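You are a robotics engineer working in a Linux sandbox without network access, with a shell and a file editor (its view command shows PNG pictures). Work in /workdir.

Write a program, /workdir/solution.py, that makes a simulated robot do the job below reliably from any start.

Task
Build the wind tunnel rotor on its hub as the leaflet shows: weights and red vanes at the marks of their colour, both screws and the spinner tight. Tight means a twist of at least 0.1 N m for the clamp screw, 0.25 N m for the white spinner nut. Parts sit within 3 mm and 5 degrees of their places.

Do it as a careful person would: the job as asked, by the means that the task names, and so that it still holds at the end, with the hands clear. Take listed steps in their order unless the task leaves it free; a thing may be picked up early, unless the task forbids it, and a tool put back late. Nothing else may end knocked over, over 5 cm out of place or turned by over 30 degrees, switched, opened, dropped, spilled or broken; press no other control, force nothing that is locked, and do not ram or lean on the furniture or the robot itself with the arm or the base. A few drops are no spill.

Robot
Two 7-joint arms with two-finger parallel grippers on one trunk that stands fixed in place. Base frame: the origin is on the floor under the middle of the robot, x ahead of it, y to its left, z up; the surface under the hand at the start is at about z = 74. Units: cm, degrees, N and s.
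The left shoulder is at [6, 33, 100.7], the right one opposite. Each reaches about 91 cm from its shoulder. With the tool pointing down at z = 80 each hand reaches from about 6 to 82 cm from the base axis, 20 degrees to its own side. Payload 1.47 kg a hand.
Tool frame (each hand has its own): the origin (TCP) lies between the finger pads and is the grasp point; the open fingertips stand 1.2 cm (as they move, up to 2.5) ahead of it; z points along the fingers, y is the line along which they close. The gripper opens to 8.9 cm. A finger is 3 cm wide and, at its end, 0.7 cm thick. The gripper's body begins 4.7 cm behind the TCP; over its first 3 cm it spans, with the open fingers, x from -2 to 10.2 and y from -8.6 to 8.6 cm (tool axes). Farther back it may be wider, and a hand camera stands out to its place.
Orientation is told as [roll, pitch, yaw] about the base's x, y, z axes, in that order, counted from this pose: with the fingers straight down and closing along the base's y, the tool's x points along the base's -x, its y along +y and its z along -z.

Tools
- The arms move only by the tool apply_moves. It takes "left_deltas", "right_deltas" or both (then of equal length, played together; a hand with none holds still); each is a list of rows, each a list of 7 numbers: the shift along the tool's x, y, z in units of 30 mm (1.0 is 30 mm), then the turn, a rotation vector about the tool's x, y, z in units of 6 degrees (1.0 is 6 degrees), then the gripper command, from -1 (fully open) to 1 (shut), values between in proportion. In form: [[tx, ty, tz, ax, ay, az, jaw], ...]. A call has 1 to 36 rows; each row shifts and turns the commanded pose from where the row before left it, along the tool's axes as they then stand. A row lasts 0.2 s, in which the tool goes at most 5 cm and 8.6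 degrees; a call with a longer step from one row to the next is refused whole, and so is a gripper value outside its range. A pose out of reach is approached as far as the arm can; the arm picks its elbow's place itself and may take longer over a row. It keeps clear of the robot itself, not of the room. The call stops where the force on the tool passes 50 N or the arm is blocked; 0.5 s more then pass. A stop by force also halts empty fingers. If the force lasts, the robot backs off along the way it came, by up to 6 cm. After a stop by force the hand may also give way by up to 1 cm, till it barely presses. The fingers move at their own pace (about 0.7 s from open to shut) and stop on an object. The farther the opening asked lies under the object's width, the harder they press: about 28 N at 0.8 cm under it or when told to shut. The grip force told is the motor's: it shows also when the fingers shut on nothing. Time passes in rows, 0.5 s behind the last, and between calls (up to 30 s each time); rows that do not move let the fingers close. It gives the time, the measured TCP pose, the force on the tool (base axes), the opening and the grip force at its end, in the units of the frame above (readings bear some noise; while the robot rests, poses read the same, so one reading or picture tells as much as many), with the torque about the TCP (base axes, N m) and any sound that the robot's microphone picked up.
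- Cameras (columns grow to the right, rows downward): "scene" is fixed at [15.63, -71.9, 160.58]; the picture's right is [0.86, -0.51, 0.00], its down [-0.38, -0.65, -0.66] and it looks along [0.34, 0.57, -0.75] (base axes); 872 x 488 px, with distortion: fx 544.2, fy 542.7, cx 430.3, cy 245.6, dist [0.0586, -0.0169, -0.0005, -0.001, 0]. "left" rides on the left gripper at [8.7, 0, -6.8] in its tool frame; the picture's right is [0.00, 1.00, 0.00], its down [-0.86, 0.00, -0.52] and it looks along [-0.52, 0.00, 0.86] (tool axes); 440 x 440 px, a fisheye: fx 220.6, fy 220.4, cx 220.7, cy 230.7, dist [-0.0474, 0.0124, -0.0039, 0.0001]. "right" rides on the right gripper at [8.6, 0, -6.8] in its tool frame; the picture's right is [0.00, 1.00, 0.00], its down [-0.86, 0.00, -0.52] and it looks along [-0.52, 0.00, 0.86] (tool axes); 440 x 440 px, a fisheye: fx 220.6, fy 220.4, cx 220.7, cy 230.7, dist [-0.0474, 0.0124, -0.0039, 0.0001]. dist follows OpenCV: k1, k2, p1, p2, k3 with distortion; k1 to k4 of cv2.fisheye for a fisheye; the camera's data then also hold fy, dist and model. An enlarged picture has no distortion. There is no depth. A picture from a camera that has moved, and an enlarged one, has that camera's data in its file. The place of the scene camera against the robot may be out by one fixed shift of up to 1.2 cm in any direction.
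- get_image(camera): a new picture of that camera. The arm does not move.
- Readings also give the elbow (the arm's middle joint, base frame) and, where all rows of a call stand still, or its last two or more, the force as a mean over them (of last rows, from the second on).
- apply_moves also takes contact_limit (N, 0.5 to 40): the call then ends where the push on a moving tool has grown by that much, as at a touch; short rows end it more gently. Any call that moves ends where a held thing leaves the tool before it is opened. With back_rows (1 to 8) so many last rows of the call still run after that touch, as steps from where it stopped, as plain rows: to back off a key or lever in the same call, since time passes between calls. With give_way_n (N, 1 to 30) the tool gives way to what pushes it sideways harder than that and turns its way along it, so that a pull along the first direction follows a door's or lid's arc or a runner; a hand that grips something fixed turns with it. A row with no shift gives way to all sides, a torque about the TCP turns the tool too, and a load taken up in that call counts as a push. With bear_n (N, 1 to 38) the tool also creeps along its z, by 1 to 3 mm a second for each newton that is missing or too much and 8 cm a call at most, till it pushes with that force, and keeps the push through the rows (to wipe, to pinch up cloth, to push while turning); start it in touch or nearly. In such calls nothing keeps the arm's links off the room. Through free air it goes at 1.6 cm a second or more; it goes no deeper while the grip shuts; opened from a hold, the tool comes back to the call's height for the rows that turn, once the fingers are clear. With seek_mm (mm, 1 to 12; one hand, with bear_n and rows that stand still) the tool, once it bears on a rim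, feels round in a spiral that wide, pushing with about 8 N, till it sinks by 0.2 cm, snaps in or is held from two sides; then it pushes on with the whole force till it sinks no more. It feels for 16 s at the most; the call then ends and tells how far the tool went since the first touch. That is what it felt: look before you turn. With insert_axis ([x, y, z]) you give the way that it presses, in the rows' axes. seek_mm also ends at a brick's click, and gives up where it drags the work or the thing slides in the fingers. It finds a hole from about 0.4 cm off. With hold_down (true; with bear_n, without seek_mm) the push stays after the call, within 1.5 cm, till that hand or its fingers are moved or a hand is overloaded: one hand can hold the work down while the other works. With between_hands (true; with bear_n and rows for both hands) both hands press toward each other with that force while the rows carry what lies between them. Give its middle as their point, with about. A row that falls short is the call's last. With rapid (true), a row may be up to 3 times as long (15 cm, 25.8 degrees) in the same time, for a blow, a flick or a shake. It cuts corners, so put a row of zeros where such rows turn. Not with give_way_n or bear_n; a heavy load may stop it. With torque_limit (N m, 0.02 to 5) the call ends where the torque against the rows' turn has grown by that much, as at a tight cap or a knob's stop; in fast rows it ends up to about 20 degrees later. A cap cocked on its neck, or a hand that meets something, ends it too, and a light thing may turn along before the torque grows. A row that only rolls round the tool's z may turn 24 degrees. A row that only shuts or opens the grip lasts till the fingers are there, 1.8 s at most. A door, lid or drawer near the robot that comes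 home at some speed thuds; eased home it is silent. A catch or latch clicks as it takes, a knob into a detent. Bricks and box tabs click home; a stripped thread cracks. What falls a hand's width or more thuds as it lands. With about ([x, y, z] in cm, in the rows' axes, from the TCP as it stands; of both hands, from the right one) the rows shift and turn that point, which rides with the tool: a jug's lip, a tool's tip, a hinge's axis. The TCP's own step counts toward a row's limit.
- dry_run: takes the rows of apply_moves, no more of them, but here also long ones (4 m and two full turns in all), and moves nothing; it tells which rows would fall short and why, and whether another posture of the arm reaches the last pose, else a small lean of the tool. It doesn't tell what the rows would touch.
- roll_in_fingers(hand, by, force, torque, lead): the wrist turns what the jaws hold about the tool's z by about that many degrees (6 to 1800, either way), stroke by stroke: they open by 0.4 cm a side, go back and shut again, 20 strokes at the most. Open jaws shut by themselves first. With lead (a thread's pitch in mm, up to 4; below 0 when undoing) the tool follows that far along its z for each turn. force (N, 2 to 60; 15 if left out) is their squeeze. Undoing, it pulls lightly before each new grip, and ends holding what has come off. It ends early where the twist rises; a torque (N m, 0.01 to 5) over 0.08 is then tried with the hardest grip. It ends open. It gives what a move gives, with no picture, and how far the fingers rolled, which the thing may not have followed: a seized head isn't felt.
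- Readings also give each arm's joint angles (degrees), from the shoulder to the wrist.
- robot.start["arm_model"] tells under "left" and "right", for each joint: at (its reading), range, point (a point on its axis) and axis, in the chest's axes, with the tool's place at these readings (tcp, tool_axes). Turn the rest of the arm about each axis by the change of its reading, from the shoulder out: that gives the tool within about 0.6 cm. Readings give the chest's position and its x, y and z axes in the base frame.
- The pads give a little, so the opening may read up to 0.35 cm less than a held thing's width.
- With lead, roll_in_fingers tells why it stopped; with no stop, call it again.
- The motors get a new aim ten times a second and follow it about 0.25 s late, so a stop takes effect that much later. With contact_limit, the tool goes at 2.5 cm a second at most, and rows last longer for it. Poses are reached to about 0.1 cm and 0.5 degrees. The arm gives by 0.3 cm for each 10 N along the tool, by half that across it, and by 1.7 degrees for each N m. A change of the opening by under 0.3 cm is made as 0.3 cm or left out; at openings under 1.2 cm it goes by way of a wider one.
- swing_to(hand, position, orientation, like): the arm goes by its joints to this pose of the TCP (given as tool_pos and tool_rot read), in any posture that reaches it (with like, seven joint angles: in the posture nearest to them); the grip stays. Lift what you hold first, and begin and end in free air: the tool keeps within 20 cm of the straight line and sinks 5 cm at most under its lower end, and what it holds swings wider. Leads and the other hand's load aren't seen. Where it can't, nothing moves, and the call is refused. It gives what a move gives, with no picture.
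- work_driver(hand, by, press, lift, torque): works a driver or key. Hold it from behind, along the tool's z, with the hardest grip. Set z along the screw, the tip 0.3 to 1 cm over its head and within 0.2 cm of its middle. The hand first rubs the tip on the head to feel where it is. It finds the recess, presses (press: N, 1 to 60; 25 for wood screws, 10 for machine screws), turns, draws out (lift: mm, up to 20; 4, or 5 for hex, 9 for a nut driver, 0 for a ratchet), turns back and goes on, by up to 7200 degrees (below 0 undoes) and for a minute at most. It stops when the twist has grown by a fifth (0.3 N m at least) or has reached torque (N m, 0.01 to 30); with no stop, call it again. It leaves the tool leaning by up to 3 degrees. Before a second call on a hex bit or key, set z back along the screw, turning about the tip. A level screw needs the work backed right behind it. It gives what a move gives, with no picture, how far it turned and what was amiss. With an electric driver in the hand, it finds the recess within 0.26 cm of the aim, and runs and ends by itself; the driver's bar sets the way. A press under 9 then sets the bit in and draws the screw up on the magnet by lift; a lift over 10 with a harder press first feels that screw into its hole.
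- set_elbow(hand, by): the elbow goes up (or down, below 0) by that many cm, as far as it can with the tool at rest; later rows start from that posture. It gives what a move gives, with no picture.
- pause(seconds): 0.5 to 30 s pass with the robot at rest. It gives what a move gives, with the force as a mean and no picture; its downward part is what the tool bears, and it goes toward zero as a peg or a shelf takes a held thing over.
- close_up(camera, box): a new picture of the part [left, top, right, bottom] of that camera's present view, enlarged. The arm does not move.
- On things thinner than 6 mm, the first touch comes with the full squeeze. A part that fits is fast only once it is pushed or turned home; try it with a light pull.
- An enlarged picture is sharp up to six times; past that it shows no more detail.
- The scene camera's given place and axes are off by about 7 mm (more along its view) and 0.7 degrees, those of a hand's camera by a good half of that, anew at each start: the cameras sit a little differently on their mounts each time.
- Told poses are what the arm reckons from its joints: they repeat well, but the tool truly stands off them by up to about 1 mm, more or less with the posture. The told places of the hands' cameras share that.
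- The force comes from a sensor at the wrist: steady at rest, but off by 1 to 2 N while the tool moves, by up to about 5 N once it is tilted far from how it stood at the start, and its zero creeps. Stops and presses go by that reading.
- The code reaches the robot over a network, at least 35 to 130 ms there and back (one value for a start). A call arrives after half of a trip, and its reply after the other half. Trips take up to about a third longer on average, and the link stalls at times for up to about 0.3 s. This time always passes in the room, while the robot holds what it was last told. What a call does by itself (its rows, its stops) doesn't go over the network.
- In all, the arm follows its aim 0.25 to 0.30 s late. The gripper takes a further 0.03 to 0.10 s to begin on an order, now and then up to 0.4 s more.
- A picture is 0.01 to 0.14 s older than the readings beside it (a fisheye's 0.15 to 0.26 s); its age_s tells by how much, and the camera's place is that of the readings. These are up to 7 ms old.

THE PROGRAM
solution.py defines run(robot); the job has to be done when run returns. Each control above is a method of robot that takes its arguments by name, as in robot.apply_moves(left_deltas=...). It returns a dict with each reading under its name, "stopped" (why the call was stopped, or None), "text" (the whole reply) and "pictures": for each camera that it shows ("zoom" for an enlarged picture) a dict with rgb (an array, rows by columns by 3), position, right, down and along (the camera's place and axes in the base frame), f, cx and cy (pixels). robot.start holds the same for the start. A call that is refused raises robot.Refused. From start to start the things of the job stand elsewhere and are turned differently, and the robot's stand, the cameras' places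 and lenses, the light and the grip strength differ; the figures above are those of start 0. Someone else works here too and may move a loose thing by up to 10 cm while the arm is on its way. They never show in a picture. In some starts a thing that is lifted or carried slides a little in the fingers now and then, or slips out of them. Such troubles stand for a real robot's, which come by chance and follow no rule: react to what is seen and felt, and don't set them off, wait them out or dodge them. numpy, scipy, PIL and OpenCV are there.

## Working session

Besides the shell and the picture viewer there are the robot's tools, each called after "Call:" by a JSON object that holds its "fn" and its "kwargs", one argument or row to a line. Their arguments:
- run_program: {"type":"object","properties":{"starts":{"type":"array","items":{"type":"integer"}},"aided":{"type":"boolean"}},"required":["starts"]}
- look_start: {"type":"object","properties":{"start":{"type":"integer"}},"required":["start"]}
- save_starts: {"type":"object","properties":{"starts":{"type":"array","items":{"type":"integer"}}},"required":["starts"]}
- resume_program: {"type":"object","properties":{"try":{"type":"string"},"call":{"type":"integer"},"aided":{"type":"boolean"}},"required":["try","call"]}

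Start 0 reads:
time_s: 0.0
left_tool_pos: [32.67, 21.53, 116.08]
left_tool_rot: [0.0, -0.1, -0.1]
left_force: [0.0, 0.0, 0.0]
left_wrist_torque: [0.0, 0.0, 0.0]
left_gripper_width: 8.87
left_gripper_force: 0.1
left_joint angles: [52.5, -35.3, -17.6, 114.3, -10.3, 99.5, -143.9]
left_elbow: [-0.61, 44.1, 127.49]
right_tool_pos: [38.9, -4.57, 106.69]
right_tool_rot: [0.0, 0.0, 0.0]
right_force: [0.0, 0.0, 0.0]
right_wrist_torque: [0.0, 0.0, 0.0]
right_gripper_width: 8.87
right_gripper_force: 0.0
right_joint angles: [37.1, -8.7, 3.5, 110.0, 0.5, 78.7, -139.6]
right_elbow: [6.39, -32.28, 130.51]
chest position: [-0.0, 0.0, 100.68]
chest axes: [[1.0, 0.0, 0.0], [0.0, 1.0, 0.0], [0.0, 0.0, 1.0]]
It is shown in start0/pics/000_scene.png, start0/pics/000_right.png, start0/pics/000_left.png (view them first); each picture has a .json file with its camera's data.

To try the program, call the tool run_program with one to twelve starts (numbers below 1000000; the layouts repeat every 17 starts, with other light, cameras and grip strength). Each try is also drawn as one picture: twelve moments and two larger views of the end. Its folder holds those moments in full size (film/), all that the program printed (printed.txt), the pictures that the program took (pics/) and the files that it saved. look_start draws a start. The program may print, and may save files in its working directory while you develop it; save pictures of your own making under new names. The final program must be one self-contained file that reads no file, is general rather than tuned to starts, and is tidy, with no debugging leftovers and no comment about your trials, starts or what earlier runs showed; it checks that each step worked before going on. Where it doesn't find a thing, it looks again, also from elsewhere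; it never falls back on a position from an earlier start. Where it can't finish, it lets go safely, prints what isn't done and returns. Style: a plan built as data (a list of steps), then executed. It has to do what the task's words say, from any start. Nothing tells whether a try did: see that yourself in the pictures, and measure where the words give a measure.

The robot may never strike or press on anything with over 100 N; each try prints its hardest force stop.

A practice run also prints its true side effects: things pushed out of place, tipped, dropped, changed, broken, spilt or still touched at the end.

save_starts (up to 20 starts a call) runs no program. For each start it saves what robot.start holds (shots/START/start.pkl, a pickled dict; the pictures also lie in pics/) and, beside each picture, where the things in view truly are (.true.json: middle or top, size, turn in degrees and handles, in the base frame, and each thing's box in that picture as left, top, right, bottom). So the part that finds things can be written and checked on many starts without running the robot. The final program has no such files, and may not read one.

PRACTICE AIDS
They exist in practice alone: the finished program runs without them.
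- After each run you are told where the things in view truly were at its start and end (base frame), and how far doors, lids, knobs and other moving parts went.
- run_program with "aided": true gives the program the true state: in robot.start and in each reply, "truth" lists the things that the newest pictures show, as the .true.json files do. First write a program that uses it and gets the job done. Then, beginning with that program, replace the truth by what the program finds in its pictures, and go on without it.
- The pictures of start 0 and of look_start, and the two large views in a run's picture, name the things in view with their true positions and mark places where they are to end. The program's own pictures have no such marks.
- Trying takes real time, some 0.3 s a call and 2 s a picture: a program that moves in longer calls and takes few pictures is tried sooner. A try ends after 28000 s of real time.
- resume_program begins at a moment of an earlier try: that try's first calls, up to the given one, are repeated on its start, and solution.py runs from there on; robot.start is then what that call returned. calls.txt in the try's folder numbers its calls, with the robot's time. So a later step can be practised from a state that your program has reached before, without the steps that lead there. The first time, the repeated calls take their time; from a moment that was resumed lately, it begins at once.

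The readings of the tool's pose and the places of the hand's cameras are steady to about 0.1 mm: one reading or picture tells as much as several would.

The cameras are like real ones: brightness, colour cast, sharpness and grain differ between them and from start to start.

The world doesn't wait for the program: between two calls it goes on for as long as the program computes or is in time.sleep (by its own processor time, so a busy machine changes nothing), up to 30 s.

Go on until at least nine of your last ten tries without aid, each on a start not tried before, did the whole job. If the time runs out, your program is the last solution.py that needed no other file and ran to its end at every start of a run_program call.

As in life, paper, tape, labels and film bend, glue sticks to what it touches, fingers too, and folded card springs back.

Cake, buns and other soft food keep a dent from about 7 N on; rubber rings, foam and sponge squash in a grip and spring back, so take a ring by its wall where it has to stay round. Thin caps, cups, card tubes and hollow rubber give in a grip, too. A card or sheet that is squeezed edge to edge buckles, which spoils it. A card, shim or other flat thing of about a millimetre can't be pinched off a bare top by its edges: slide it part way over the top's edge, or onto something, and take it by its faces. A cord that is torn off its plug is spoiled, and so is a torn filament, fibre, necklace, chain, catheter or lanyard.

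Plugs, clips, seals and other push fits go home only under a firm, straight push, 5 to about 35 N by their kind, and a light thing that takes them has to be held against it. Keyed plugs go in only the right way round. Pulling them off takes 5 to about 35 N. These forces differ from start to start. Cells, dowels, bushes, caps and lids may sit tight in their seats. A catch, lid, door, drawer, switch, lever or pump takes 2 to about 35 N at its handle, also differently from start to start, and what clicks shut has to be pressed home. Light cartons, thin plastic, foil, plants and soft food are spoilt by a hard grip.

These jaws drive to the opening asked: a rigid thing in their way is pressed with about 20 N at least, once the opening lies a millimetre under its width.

```bash
cd /workdir; ls -laR . | head -50; cat start0/pics/*.json; nproc; free -g; python3 -c "import cv2, numpy, scipy; print(cv2.__version__, numpy.__version__, scipy.__version__)"
```

```text
.:
total 16
drwxr-xr-x  4 agent agent 4096 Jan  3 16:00 .
drwxr-xr-x 22 root  root  4096 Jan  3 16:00 ..
drwxr-xr-x  2 agent agent 4096 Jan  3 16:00 pics
drwxr-xr-x  3 agent agent 4096 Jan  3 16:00 start0

./pics:
total 8
drwxr-xr-x 2 agent agent 4096 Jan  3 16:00 .
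drwxr-xr-x 4 agent agent 4096 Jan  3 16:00 ..

./start0:
total 12
drwxr-xr-x 3 agent agent 4096 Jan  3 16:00 .
drwxr-xr-x 4 agent agent 4096 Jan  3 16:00 ..
drwxr-xr-x 2 agent agent 4096 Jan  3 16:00 pics

./start0/pics:
total 1112
drwxr-xr-x 2 agent agent   4096 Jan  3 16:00 .
drwxr-xr-x 3 agent agent   4096 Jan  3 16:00 ..
-rw-r--r-- 1 agent agent    272 Jan  1  1970 000_left.json
-rw-r--r-- 1 agent agent 266574 Jan  1  1970 000_left.png
-rw-r--r-- 1 agent agent    272 Jan  1  1970 000_right.json
-rw-r--r-- 1 agent agent 295743 Jan  1  1970 000_right.png
-rw-r--r-- 1 agent agent    274 Jan  1  1970 000_scene.json
-rw-r--r-- 1 agent agent 548414 Jan  1  1970 000_scene.png
{"position": [24.16, 21.54, 122.81], "right": [0.0017, 1.0, -0.0003], "down": [0.8548, -0.0013, 0.5191], "along": [0.5191, -0.0012, -0.8548], "f": 220.6, "cx": 220.7, "cy": 230.7, "fy": 220.4, "dist": [-0.0474, 0.0124, -0.0039, 0.0001], "model": "fisheye", "age_s": 0.209}{"position": [30.19, -4.42, 113.32], "right": [0.0002, 1.0, -0.0001], "down": [0.8559, -0.0001, 0.5171], "along": [0.5171, -0.0001, -0.8559], "f": 220.6, "cx": 220.7, "cy": 230.7, "fy": 220.4, "dist": [-0.0474, 0.0124, -0.0039, 0.0001], "model": "fisheye", "age_s": 0.184}{"position": [15.63, -71.9, 160.58], "right": [0.8624, -0.5063, 0.0], "down": [-0.3787, -0.6451, -0.6636], "along": [0.336, 0.5723, -0.7481], "f": 544.2, "cx": 430.3, "cy": 245.6, "fy": 542.7, "dist": [0.0586, -0.0169, -0.0005, -0.001, 0], "model": "radial", "age_s": 0.092}2
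               total        used        free      shared  buff/cache   available
Mem:               3           0           3           0           0           3
Swap:              0           0           0
4.12.0 2.3.5 1.16.1
```

View /workdir/start0/pics/000_scene.png

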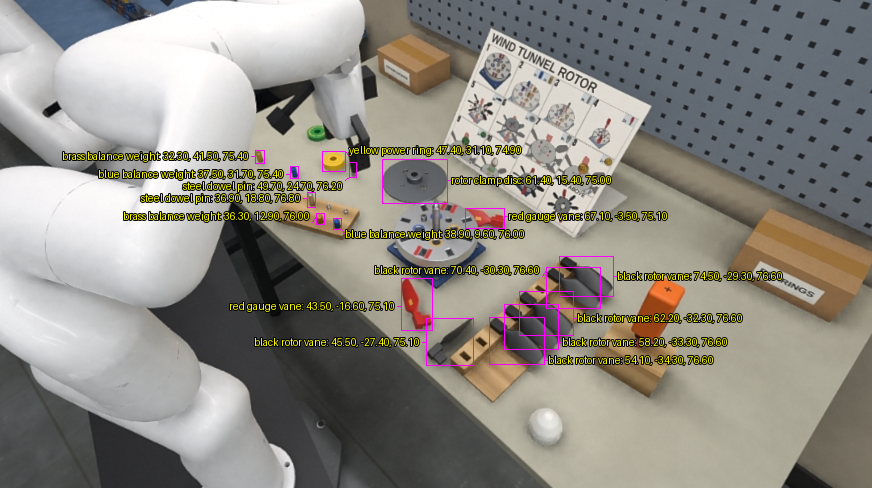

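View /workdir/start0/pics/000_right.png

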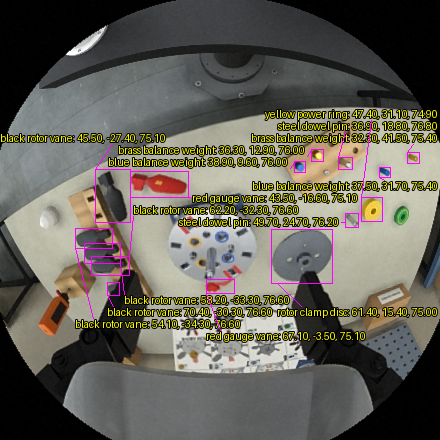

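View /workdir/start0/pics/000_left.png

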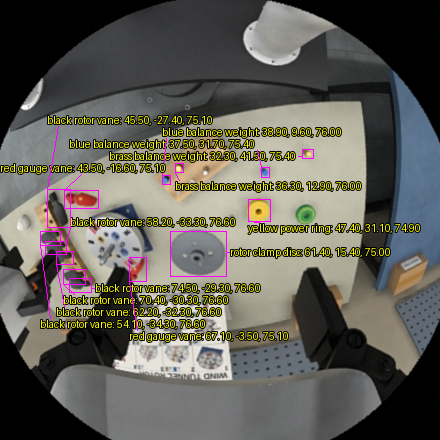

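```bash
cd /workdir; cat > solution.py <<'EOF'
import pickle
def run(robot):
    print({k:(v if k not in('pictures',) else None) for k,v in robot.start.items()})
    for box in ([430,20,670,250],[470,25,570,110],[540,55,650,150],[440,85,550,180],[520,110,640,200],[430,140,540,220],[500,160,610,245],[380,190,500,300],[270,180,380,250],[420,240,630,410],[590,260,710,400],[500,390,590,460],[290,110,460,210],[390,270,490,370]):
        r=robot.close_up(camera="scene",box=box)
        print(r['text'], r['pictures']['zoom']['rgb'].shape, {k:v for k,v in r['pictures']['zoom'].items() if k!='rgb'})
EOF
```

```text
(no output)
```

Call:
{"fn": "run_program", "kwargs": {
  "starts": [0],
  "aided": true
}}

```text
start 0: the program ran to its end; ended at 2 s after 14 calls; force stops 0; side effects: none; picture: runs/001_start0/film.png
truly, at the start (base frame, cm): brass balance weight middle [32.3, 41.5, 75.4], turned -33.0 degrees; brass balance weight middle [36.3, 12.9, 76.0], turned -51.0 degrees; blue balance weight middle [37.5, 31.7, 75.4], turned 97.0 degrees; blue balance weight middle [38.9, 9.6, 76.0], turned -51.0 degrees; steel dowel pin middle [49.7, 24.7, 76.2], turned -67.0 degrees; steel dowel pin middle [36.9, 18.8, 76.8], turned -51.0 degrees; black rotor vane middle [58.2, -33.3, 76.6], turned -76.0 degrees; black rotor vane middle [70.4, -30.3, 76.6], turned -76.0 degrees; red gauge vane middle [43.5, -16.6, 75.1], turned 77.0 degrees; black rotor vane middle [62.2, -32.3, 76.6], turned -76.0 degrees; black rotor vane middle [74.5, -29.3, 76.6], turned -76.0 degrees; black rotor vane middle [54.1, -34.3, 76.6], turned -76.0 degrees; red gauge vane middle [67.1, -3.5, 75.1], turned 136.0 degrees; black rotor vane middle [45.5, -27.4, 75.1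], turned 14.0 degrees; rotor clamp disc middle [61.4, 15.4, 75.0], turned 8.0 degrees; yellow power ring middle [47.4, 31.1, 74.9], turned 30.0 degrees
truly, at the end (base frame, cm): brass balance weight middle [32.3, 41.5, 75.4], turned -33.0 degrees; brass balance weight middle [36.3, 12.9, 76.0], turned -51.0 degrees; blue balance weight middle [37.5, 31.7, 75.4], turned 97.0 degrees; blue balance weight middle [38.9, 9.6, 76.0], turned -51.0 degrees; steel dowel pin middle [49.7, 24.7, 76.2], turned -67.0 degrees; steel dowel pin middle [36.9, 18.8, 76.8], turned -51.0 degrees; black rotor vane middle [58.2, -33.3, 76.6], turned -76.0 degrees; black rotor vane middle [70.4, -30.3, 76.6], turned -76.0 degrees; red gauge vane middle [43.5, -16.6, 75.1], turned 77.0 degrees; black rotor vane middle [62.2, -32.3, 76.6], turned -76.0 degrees; black rotor vane middle [74.5, -29.3, 76.6], turned -76.0 degrees; black rotor vane middle [54.1, -34.3, 76.6], turned -76.0 degrees; red gauge vane middle [67.1, -3.5, 75.1], turned 136.0 degrees; black rotor vane middle [45.5, -27.4, 75.1], turned 14.0 degrees; rotor clamp disc middle [61.4, 15.4, 75.0], turned 8.0 degrees; yellow power ring middle [47.4, 31.1, 74.9], turned 30.0 degrees
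ray([-0.3787, -0.6451, -0.6636]), 'along': array([ 0.336 ,  0.5723, -0.7481]), 'f': 3313.5, 'cx': 103.5, 'cy': 643.1, 'age_s': 0.098}
5.73 times; it has an f, cx and cy of its own (487, 872, 3) {'position': array([ 15.63, -71.9 , 160.58]), 'right': array([ 0.8624, -0.5063,  0.    ]), 'down': array([-0.3787, -0.6451, -0.6636]), 'along': array([ 0.336 ,  0.5723, -0.7481]), 'f': 3116.6, 'cx': -275.2, 'cy': 490.4, 'age_s': 0.105}
4.42 times; it has an f, cx and cy of its own (487, 872, 3) {'position': array([ 15.63, -71.9 , 160.58]), 'right': array([ 0.8624, -0.5063,  0.    ]), 'down': array([-0.3787, -0.6451, -0.6636]), 'along': array([ 0.336 ,  0.5723, -0.7481]), 'f': 2406.1, 'cx': 392.9, 'cy': 246.2, 'age_s': 0.101}
6.95 times; it has an f, cx and cy of its own (487, 872, 3) {'position': array([ 15.63, -71.9 , 160.58]), 'right': array([ 0.8624, -0.5063,  0.    ]), 'down': array([-0.3787, -0.6451, -0.6636]), 'along': array([ 0.336 ,  0.5723, -0.7481]), 'f': 3784.1, 'cx': 1164.4, 'cy': 456.5, 'age_s': 0.088}
2.87 times; it has an f, cx and cy of its own (487, 872, 3) {'position': array([ 15.63, -71.9 , 160.58]), 'right': array([ 0.8624, -0.5063,  0.    ]), 'down': array([-0.3787, -0.6451, -0.6636]), 'along': array([ 0.336 ,  0.5723, -0.7481]), 'f': 1562.7, 'cx': 165.7, 'cy': 16.0, 'age_s': 0.084}
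3.50 times; it has an f, cx and cy of its own (487, 872, 3) {'position': array([ 15.63, -71.9 , 160.58]), 'right': array([ 0.8624, -0.5063,  0.    ]), 'down': array([-0.3787, -0.6451, -0.6636]), 'along': array([ 0.336 ,  0.5723, -0.7481]), 'f': 1904.1, 'cx': -324.5, 'cy': -50.1, 'age_s': 0.071}
7.02 times; it has an f, cx and cy of its own (487, 872, 3) {'position': array([ 15.63, -71.9 , 160.58]), 'right': array([ 0.8624, -0.5063,  0.    ]), 'down': array([-0.3787, -0.6451, -0.6636]), 'along': array([ 0.336 ,  0.5723, -0.7481]), 'f': 3819.2, 'cx': -363.2, 'cy': -1008.5, 'age_s': 0.047}
4.88 times; it has an f, cx and cy of its own (487, 872, 3) {'position': array([ 15.63, -71.9 , 160.58]), 'right': array([ 0.8624, -0.5063,  0.    ]), 'down': array([-0.3787, -0.6451, -0.6636]), 'along': array([ 0.336 ,  0.5723, -0.7481]), 'f': 2653.5, 'cx': 703.8, 'cy': 660.2, 'age_s': 0.044}
4.88 times; it has an f, cx and cy of its own (487, 872, 3) {'position': array([ 15.63, -71.9 , 160.58]), 'right': array([ 0.8624, -0.5063,  0.    ]), 'down': array([-0.3787, -0.6451, -0.6636]), 'along': array([ 0.336 ,  0.5723, -0.7481]), 'f': 2653.5, 'cx': 388.8, 'cy': -119.4, 'age_s': 0.097}
```

Call:
{"fn": "save_starts", "kwargs": {
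  "starts": [0,1,2,3,4,5,6,7,8,9,10,11,12,13,14,15,16]
}}

```text
shots/0: start.pkl, pics/000_scene.true.json, pics/000_right.true.json, pics/000_left.true.json
shots/1: start.pkl, pics/000_scene.true.json, pics/000_right.true.json, pics/000_left.true.json
shots/2: start.pkl, pics/000_scene.true.json, pics/000_right.true.json, pics/000_left.true.json
shots/3: start.pkl, pics/000_scene.true.json, pics/000_right.true.json, pics/000_left.true.json
shots/4: start.pkl, pics/000_scene.true.json, pics/000_right.true.json, pics/000_left.true.json
shots/5: start.pkl, pics/000_scene.true.json, pics/000_right.true.json, pics/000_left.true.json
shots/6: start.pkl, pics/000_scene.true.json, pics/000_right.true.json, pics/000_left.true.json
shots/7: start.pkl, pics/000_scene.true.json, pics/000_right.true.json, pics/000_left.true.json
shots/8: start.pkl, pics/000_scene.true.json, pics/000_right.true.json, pics/000_left.true.json
shots/9: start.pkl, pics/000_scene.true.json, pics/000_right.true.json, pics/000_left.true.json
shots/10: start.pkl, pics/000_scene.true.json, pics/000_right.true.json, pics/000_left.true.json
shots/11: start.pkl, pics/000_scene.true.json, pics/000_right.true.json, pics/000_left.true.json
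shots/12: start.pkl, pics/000_scene.true.json, pics/000_right.true.json, pics/000_left.true.json
shots/13: start.pkl, pics/000_scene.true.json, pics/000_right.true.json, pics/000_left.true.json
shots/14: start.pkl, pics/000_scene.true.json, pics/000_right.true.json, pics/000_left.true.json
shots/15: start.pkl, pics/000_scene.true.json, pics/000_right.true.json, pics/000_left.true.json
shots/16: start.pkl, pics/000_scene.true.json, pics/000_right.true.json, pics/000_left.true.json
```

```bash
cd /workdir; ls -R runs/001_start0 | head -70; head -c 6000 runs/001_start0/printed.txt; echo; cat shots/0/pics/000_scene.true.json
```

```text
runs/001_start0:
calls.txt
film
film.png
pics
printed.txt
solution.py

runs/001_start0/film:
00_0s.png
01_0s.png
02_0s.png
03_0s.png
04_0s.png
05_0s.png
06_2s.png
07_2s.png
08_2s.png
09_2s.png
10_2s.png
11_2s.png

runs/001_start0/pics:
000_left.json
000_left.png
000_right.json
000_right.png
000_scene.json
000_scene.png
001_zoom.json
001_zoom.png
002_zoom.json
002_zoom.png
003_zoom.json
003_zoom.png
004_zoom.json
004_zoom.png
005_zoom.json
005_zoom.png
006_zoom.json
006_zoom.png
007_zoom.json
007_zoom.png
008_zoom.json
008_zoom.png
009_zoom.json
009_zoom.png
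010_zoom.json
010_zoom.png
011_zoom.json
011_zoom.png
012_zoom.json
012_zoom.png
013_zoom.json
013_zoom.png
014_zoom.json
014_zoom.png
{'stopped': None, 'text': 'time_s: 0.0\nleft_tool_pos: [32.67, 21.53, 116.08]\nleft_tool_rot: [0.0, -0.1, -0.1]\nleft_force: [0.0, 0.0, 0.0]\nleft_wrist_torque: [0.0, 0.0, 0.0]\nleft_gripper_width: 8.87\nleft_gripper_force: 0.1\nleft_joint angles: [52.5, -35.3, -17.6, 114.3, -10.3, 99.5, -143.9]\nleft_elbow: [-0.61, 44.1, 127.49]\nright_tool_pos: [38.9, -4.57, 106.69]\nright_tool_rot: [0.0, 0.0, 0.0]\nright_force: [0.0, 0.0, 0.0]\nright_wrist_torque: [0.0, 0.0, 0.0]\nright_gripper_width: 8.87\nright_gripper_force: 0.0\nright_joint angles: [37.1, -8.7, 3.5, 110.0, 0.5, 78.7, -139.6]\nright_elbow: [6.39, -32.28, 130.51]\nchest position: [-0.0, 0.0, 100.68]\nchest axes: [[1.0, 0.0, 0.0], [0.0, 1.0, 0.0], [0.0, 0.0, 1.0]]', 'time_s': 0.0, 'left_tool_pos': [32.67, 21.53, 116.08], 'left_tool_rot': [0.0, -0.1, -0.1], 'left_force': [0.0, 0.0, 0.0], 'left_wrist_torque': [0.0, 0.0, 0.0], 'left_gripper_width': 8.87, 'left_gripper_force': 0.1, 'left_joint angles': [52.5, -35.3, -17.6, 114.3, -10.3, 99.5, -143.9], 'left_elbow': [-0.61, 44.1, 127.49], 'right_tool_pos': [38.9, -4.57, 106.69], 'right_tool_rot': [0.0, 0.0, 0.0], 'right_force': [0.0, 0.0, 0.0], 'right_wrist_torque': [0.0, 0.0, 0.0], 'right_gripper_width': 8.87, 'right_gripper_force': 0.0, 'right_joint angles': [37.1, -8.7, 3.5, 110.0, 0.5, 78.7, -139.6], 'right_elbow': [6.39, -32.28, 130.51], 'chest position': [-0.0, 0.0, 100.68], 'chest axes': [[1.0, 0.0, 0.0], [0.0, 1.0, 0.0], [0.0, 0.0, 1.0]], 'truth': [{'name': 'brass balance weight', 'centre': [32.3, 41.5, 75.4], 'size': [1.4, 1.4, 2.8], 'yaw': -33.0, 'tilt': 0, 'foot_top_z': [74.0, 76.8]}, {'name': 'brass balance weight', 'centre': [36.3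, 12.9, 76.0], 'size': [1.4, 1.4, 2.8], 'yaw': -51.0, 'tilt': 0, 'foot_top_z': [74.6, 77.4]}, {'name': 'blue balance weight', 'centre': [37.5, 31.7, 75.4], 'size': [1.4, 1.4, 2.8], 'yaw': 97.0, 'tilt': 0, 'foot_top_z': [74.0, 76.8]}, {'name': 'blue balance weight', 'centre': [38.9, 9.6, 76.0], 'size': [1.4, 1.4, 2.8], 'yaw': -51.0, 'tilt': 0, 'foot_top_z': [74.6, 77.4]}, {'name': 'steel dowel pin', 'centre': [49.7, 24.7, 76.2], 'size': [1.2, 1.2, 4.4], 'yaw': -67.0, 'tilt': 0, 'foot_top_z': [74.0, 78.4]}, {'name': 'steel dowel pin', 'centre': [36.9, 18.8, 76.8], 'size': [1.2, 1.2, 4.4], 'yaw': -51.0, 'tilt': 0, 'foot_top_z': [74.6, 79.0]}, {'name': 'black rotor vane', 'centre': [58.2, -33.3, 76.6], 'size': [11.0, 3.3, 3.5], 'yaw': -76.0, 'tilt': 0, 'foot_top_z': [74.8, 78.3]}, {'name': 'black rotor vane', 'centre': [70.4, -30.3, 76.6], 'size': [11.0, 3.3, 3.5], 'yaw': -76.0, 'tilt': 0, 'foot_top_z': [74.8, 78.3]}, {'name': 'red gauge vane', 'centre': [43.5, -16.6, 75.1], 'size': [11.0, 3.3, 3.5], 'yaw': 77.0, 'tilt': 76, 'foot_top_z': [72.8, 77.5]}, {'name': 'black rotor vane', 'centre': [62.2, -32.3, 76.6], 'size': [11.0, 3.3, 3.5], 'yaw': -76.0, 'tilt': 0, 'foot_top_z': [74.8, 78.3]}, {'name': 'black rotor vane', 'centre': [74.5, -29.3, 76.6], 'size': [11.0, 3.3, 3.5], 'yaw': -76.0, 'tilt': 0, 'foot_top_z': [74.8, 78.3]}, {'name': 'black rotor vane', 'centre': [54.1, -34.3, 76.6], 'size': [11.0, 3.3, 3.5], 'yaw': -76.0, 'tilt': 0, 'foot_top_z': [74.8, 78.3]}, {'name': 'red gauge vane', 'centre': [67.1, -3.5, 75.1], 'size': [11.0, 3.3, 3.5], 'yaw': 136.0, 'tilt': 76, 'foot_top_z': [72.8, 77.5]}, {'name': 'black rotor vane', 'centre': [45.5, -27.4, 75.1], 'size': [11.0, 3.3, 3.5], 'yaw': 14.0, 'tilt': 76, 'foot_top_z': [72.8, 77.5]}, {'name': 'rotor clamp disc', 'centre':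 [61.4, 15.4, 75.0], 'size': [15.6, 15.6, 2.1], 'yaw': 8.0, 'tilt': 0, 'foot_top_z': [74.0, 76.1]}, {'name': 'yellow power ring', 'centre': [47.4, 31.1, 74.9], 'size': [5.4, 5.4, 1.8], 'yaw': 30.0, 'tilt': 0, 'foot_top_z': [74.0, 75.8]}], 'pictures': None, 'arm_model': {'left': {'at': [52.46, -35.28, -17.59, 114.27, -10.27, 99.45, -143.9], 'range': [[-175.0, 175.0], [-116.0, 118.0], [-175.0, 175.0], [-3.0, 181.0], [-175.0, 175.0], [-95.0, 178.0], [-175.0, 175.0]], 'point': [[6.0, 33.0, 0.0], [6.0, 33.0, 0.0], [-4.31, 46.42, 23.92], [-0.57, 44.15, 26.81], [26.46, 26.04, 40.03], [26.46, 26.04, 40.03], [32.62, 21.55, 30.35]], 'axis': [[0.0, 0.0, -1.0], [0.7929, 0.6093, 0.0], [0.352, -0.458, -0.8163], [0.6056, 0.7764, -0.1746], [-0.7953, 0.5829, -0.1665], [0.5909, 0.8067, 0.0013], [-0.0026, 0.0002, 1.0]], 'slides': [False, False, False, False, False, False, False], 'tcp': [32.66, 21.54, 15.37], 'tool_axes': [[-1.0, 0.0021, -0.0026], [0.0021, 1.0, -0.0002], [0.0026, -0.0002, -1.0]]}, 'right': {'at': [37.06, -8.71, 3.46, 109.96, 0.53, 78.71, -139.61], 'range': [[-175.0, 175.0], [-116.0, 118.0], [-175.0, 175.0], [-3.0, 181.0], [-175.0, 175.0], [-95.0, 178.0], [-175.0, 175.0]], 'point': [[6.0, -33.0, 0.0], [6.0, -33.0, 0.0], [2.46, -35.67, 28.96], [6.4, -32.3, 29.76], [33.1, -9.5, 30.66], [33.1, -9.5, 30.66], [38.89, -4.58, 20.97]], 'axis': [[0.0, 0.0, 1.0], [-0.6027, 0.798, 0.0], [-0.1209, -0.0913, 0.9885], [-0.6492, 0.7606, -0.0091], [0.7471, 0.6353, -0.1954], [-0.6478, 0.7618, 0.0], [0.0004, 0.0003, -1.0]], 'slides': [False, False, False, False, False, False, False], 'tcp': [38.9, -4.57, 5.99], 'tool_axes': [[-1.0, 0.0002, -0.0004], [0.0002, 1.0, 0.0003], [0.0004, 0.0003, -1.0]]}}}
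2.13 times; it has an f, cx and cy of its own (487, 872, 3) {'position': array([ 15.63, -71.9 , 160.58]), 'right': array([ 0.8624, -0.5063,  0.    ]), 'down': array([-0.3787, -0.6451, -0.6636]), 'along': array([ 0.336 ,  0.5723, -0.7481]), 'f': 1161.2, 'cx': 182.8, 'cy': 477.7, 'age_s': 0.105}
5.80 times; it has an f, cx and cy of its own (487, 872, 3) {'position': array([ 15.63, -71.9 , 160.58]), 'right': array([ 0.8624, -0.5063,  0.    ]), 'down': array([-0.3787, -0.6451, -0.6636]), 'along': array([ 0.336 ,  0.5723, -0.7481]), 'f': 3155.3, 'cx': -80.7, 'cy': 1270.0, 'age_s': 0.092}
5.16 times; it has an f, cx and cy of its own (487, 872, 3) {'position': array([ 15.63, -71.9 , 160.58]), 'right': array([ 0.8624, -0.5063,  0.    ]), 'down': array([-0.3787, -0.6451, -0.6636]), 'along': array([ 0.336 ,  0.5723, -0
{"time_s": 0.0, "things": [{"name": "brass balance weight", "centre": [32.3, 41.5, 75.4], "size": [1.4, 1.4, 2.8], "yaw": -33.0, "tilt": 0, "foot_top_z": [74.0, 76.8], "box": [255, 150, 264, 163]}, {"name": "brass balance weight", "centre": [36.3, 12.9, 76.0], "size": [1.4, 1.4, 2.8], "yaw": -51.0, "tilt": 0, "foot_top_z": [74.6, 77.4], "box": [316, 213, 324, 224]}, {"name": "blue balance weight", "centre": [37.5, 31.7, 75.4], "size": [1.4, 1.4, 2.8], "yaw": 97.0, "tilt": 0, "foot_top_z": [74.0, 76.8], "box": [290, 166, 298, 178]}, {"name": "blue balance weight", "centre": [38.9, 9.6, 76.0], "size": [1.4, 1.4, 2.8], "yaw": -51.0, "tilt": 0, "foot_top_z": [74.6, 77.4], "box": [333, 218, 341, 229]}, {"name": "steel dowel pin", "centre": [49.7, 24.7, 76.2], "size": [1.2, 1.2, 4.4], "yaw": -67.0, "tilt": 0, "foot_top_z": [74.0, 78.4], "box": [349, 162, 356, 177]}, {"name": "steel dowel pin", "centre": [36.9, 18.8, 76.8], "size": [1.2, 1.2, 4.4], "yaw": -51.0, "tilt":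 0, "foot_top_z": [74.6, 79.0], "box": [307, 192, 315, 207]}, {"name": "black rotor vane", "centre": [58.2, -33.3, 76.6], "size": [11.0, 3.3, 3.5], "yaw": -76.0, "tilt": 0, "foot_top_z": [74.8, 78.3], "box": [504, 304, 558, 349]}, {"name": "black rotor vane", "centre": [70.4, -30.3, 76.6], "size": [11.0, 3.3, 3.5], "yaw": -76.0, "tilt": 0, "foot_top_z": [74.8, 78.3], "box": [546, 267, 600, 308]}, {"name": "red gauge vane", "centre": [43.5, -16.6, 75.1], "size": [11.0, 3.3, 3.5], "yaw": 77.0, "tilt": 76, "foot_top_z": [72.8, 77.5], "box": [401, 278, 432, 330]}, {"name": "black rotor vane", "centre": [62.2, -32.3, 76.6], "size": [11.0, 3.3, 3.5], "yaw": -76.0, "tilt": 0, "foot_top_z": [74.8, 78.3], "box": [519, 291, 573, 335]}, {"name": "black rotor vane", "centre": [74.5, -29.3, 76.6], "size": [11.0, 3.3, 3.5], "yaw": -76.0, "tilt": 0, "foot_top_z": [74.8, 78.3], "box": [559, 256, 613, 296]}, {"name": "black rotor vane", "centre": [54.1, -34.3, 76.6], "size": [11.0, 3.3, 3.5], "yaw": -76.0, "tilt": 0, "foot_top_z": [74.8, 78.3], "box": [489, 317, 544, 364]}, {"name": "red gauge vane", "centre": [67.1, -3.5, 75.1], "size": [11.0, 3.3, 3.5], "yaw": 136.0, "tilt": 76, "foot_top_z": [72.8, 77.5], "box": [465, 208, 504, 228]}, {"name": "black rotor vane", "centre": [45.5, -27.4, 75.1], "size": [11.0, 3.3, 3.5], "yaw": 14.0, "tilt": 76, "foot_top_z": [72.8, 77.5], "box": [426, 318, 473, 365]}, {"name": "rotor clamp disc", "centre": [61.4, 15.4, 75.0], "size": [15.6, 15.6, 2.1], "yaw": 8.0, "tilt": 0, "foot_top_z": [74.0, 76.1], "box": [382, 159, 447, 203]}, {"name": "yellow power ring", "centre": [47.4, 31.1, 74.9], "size": [5.4, 5.4, 1.8], "yaw": 30.0, "tilt": 0, "foot_top_z": [74.0, 75.8], "box": [322, 151, 345, 171]}]}
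```

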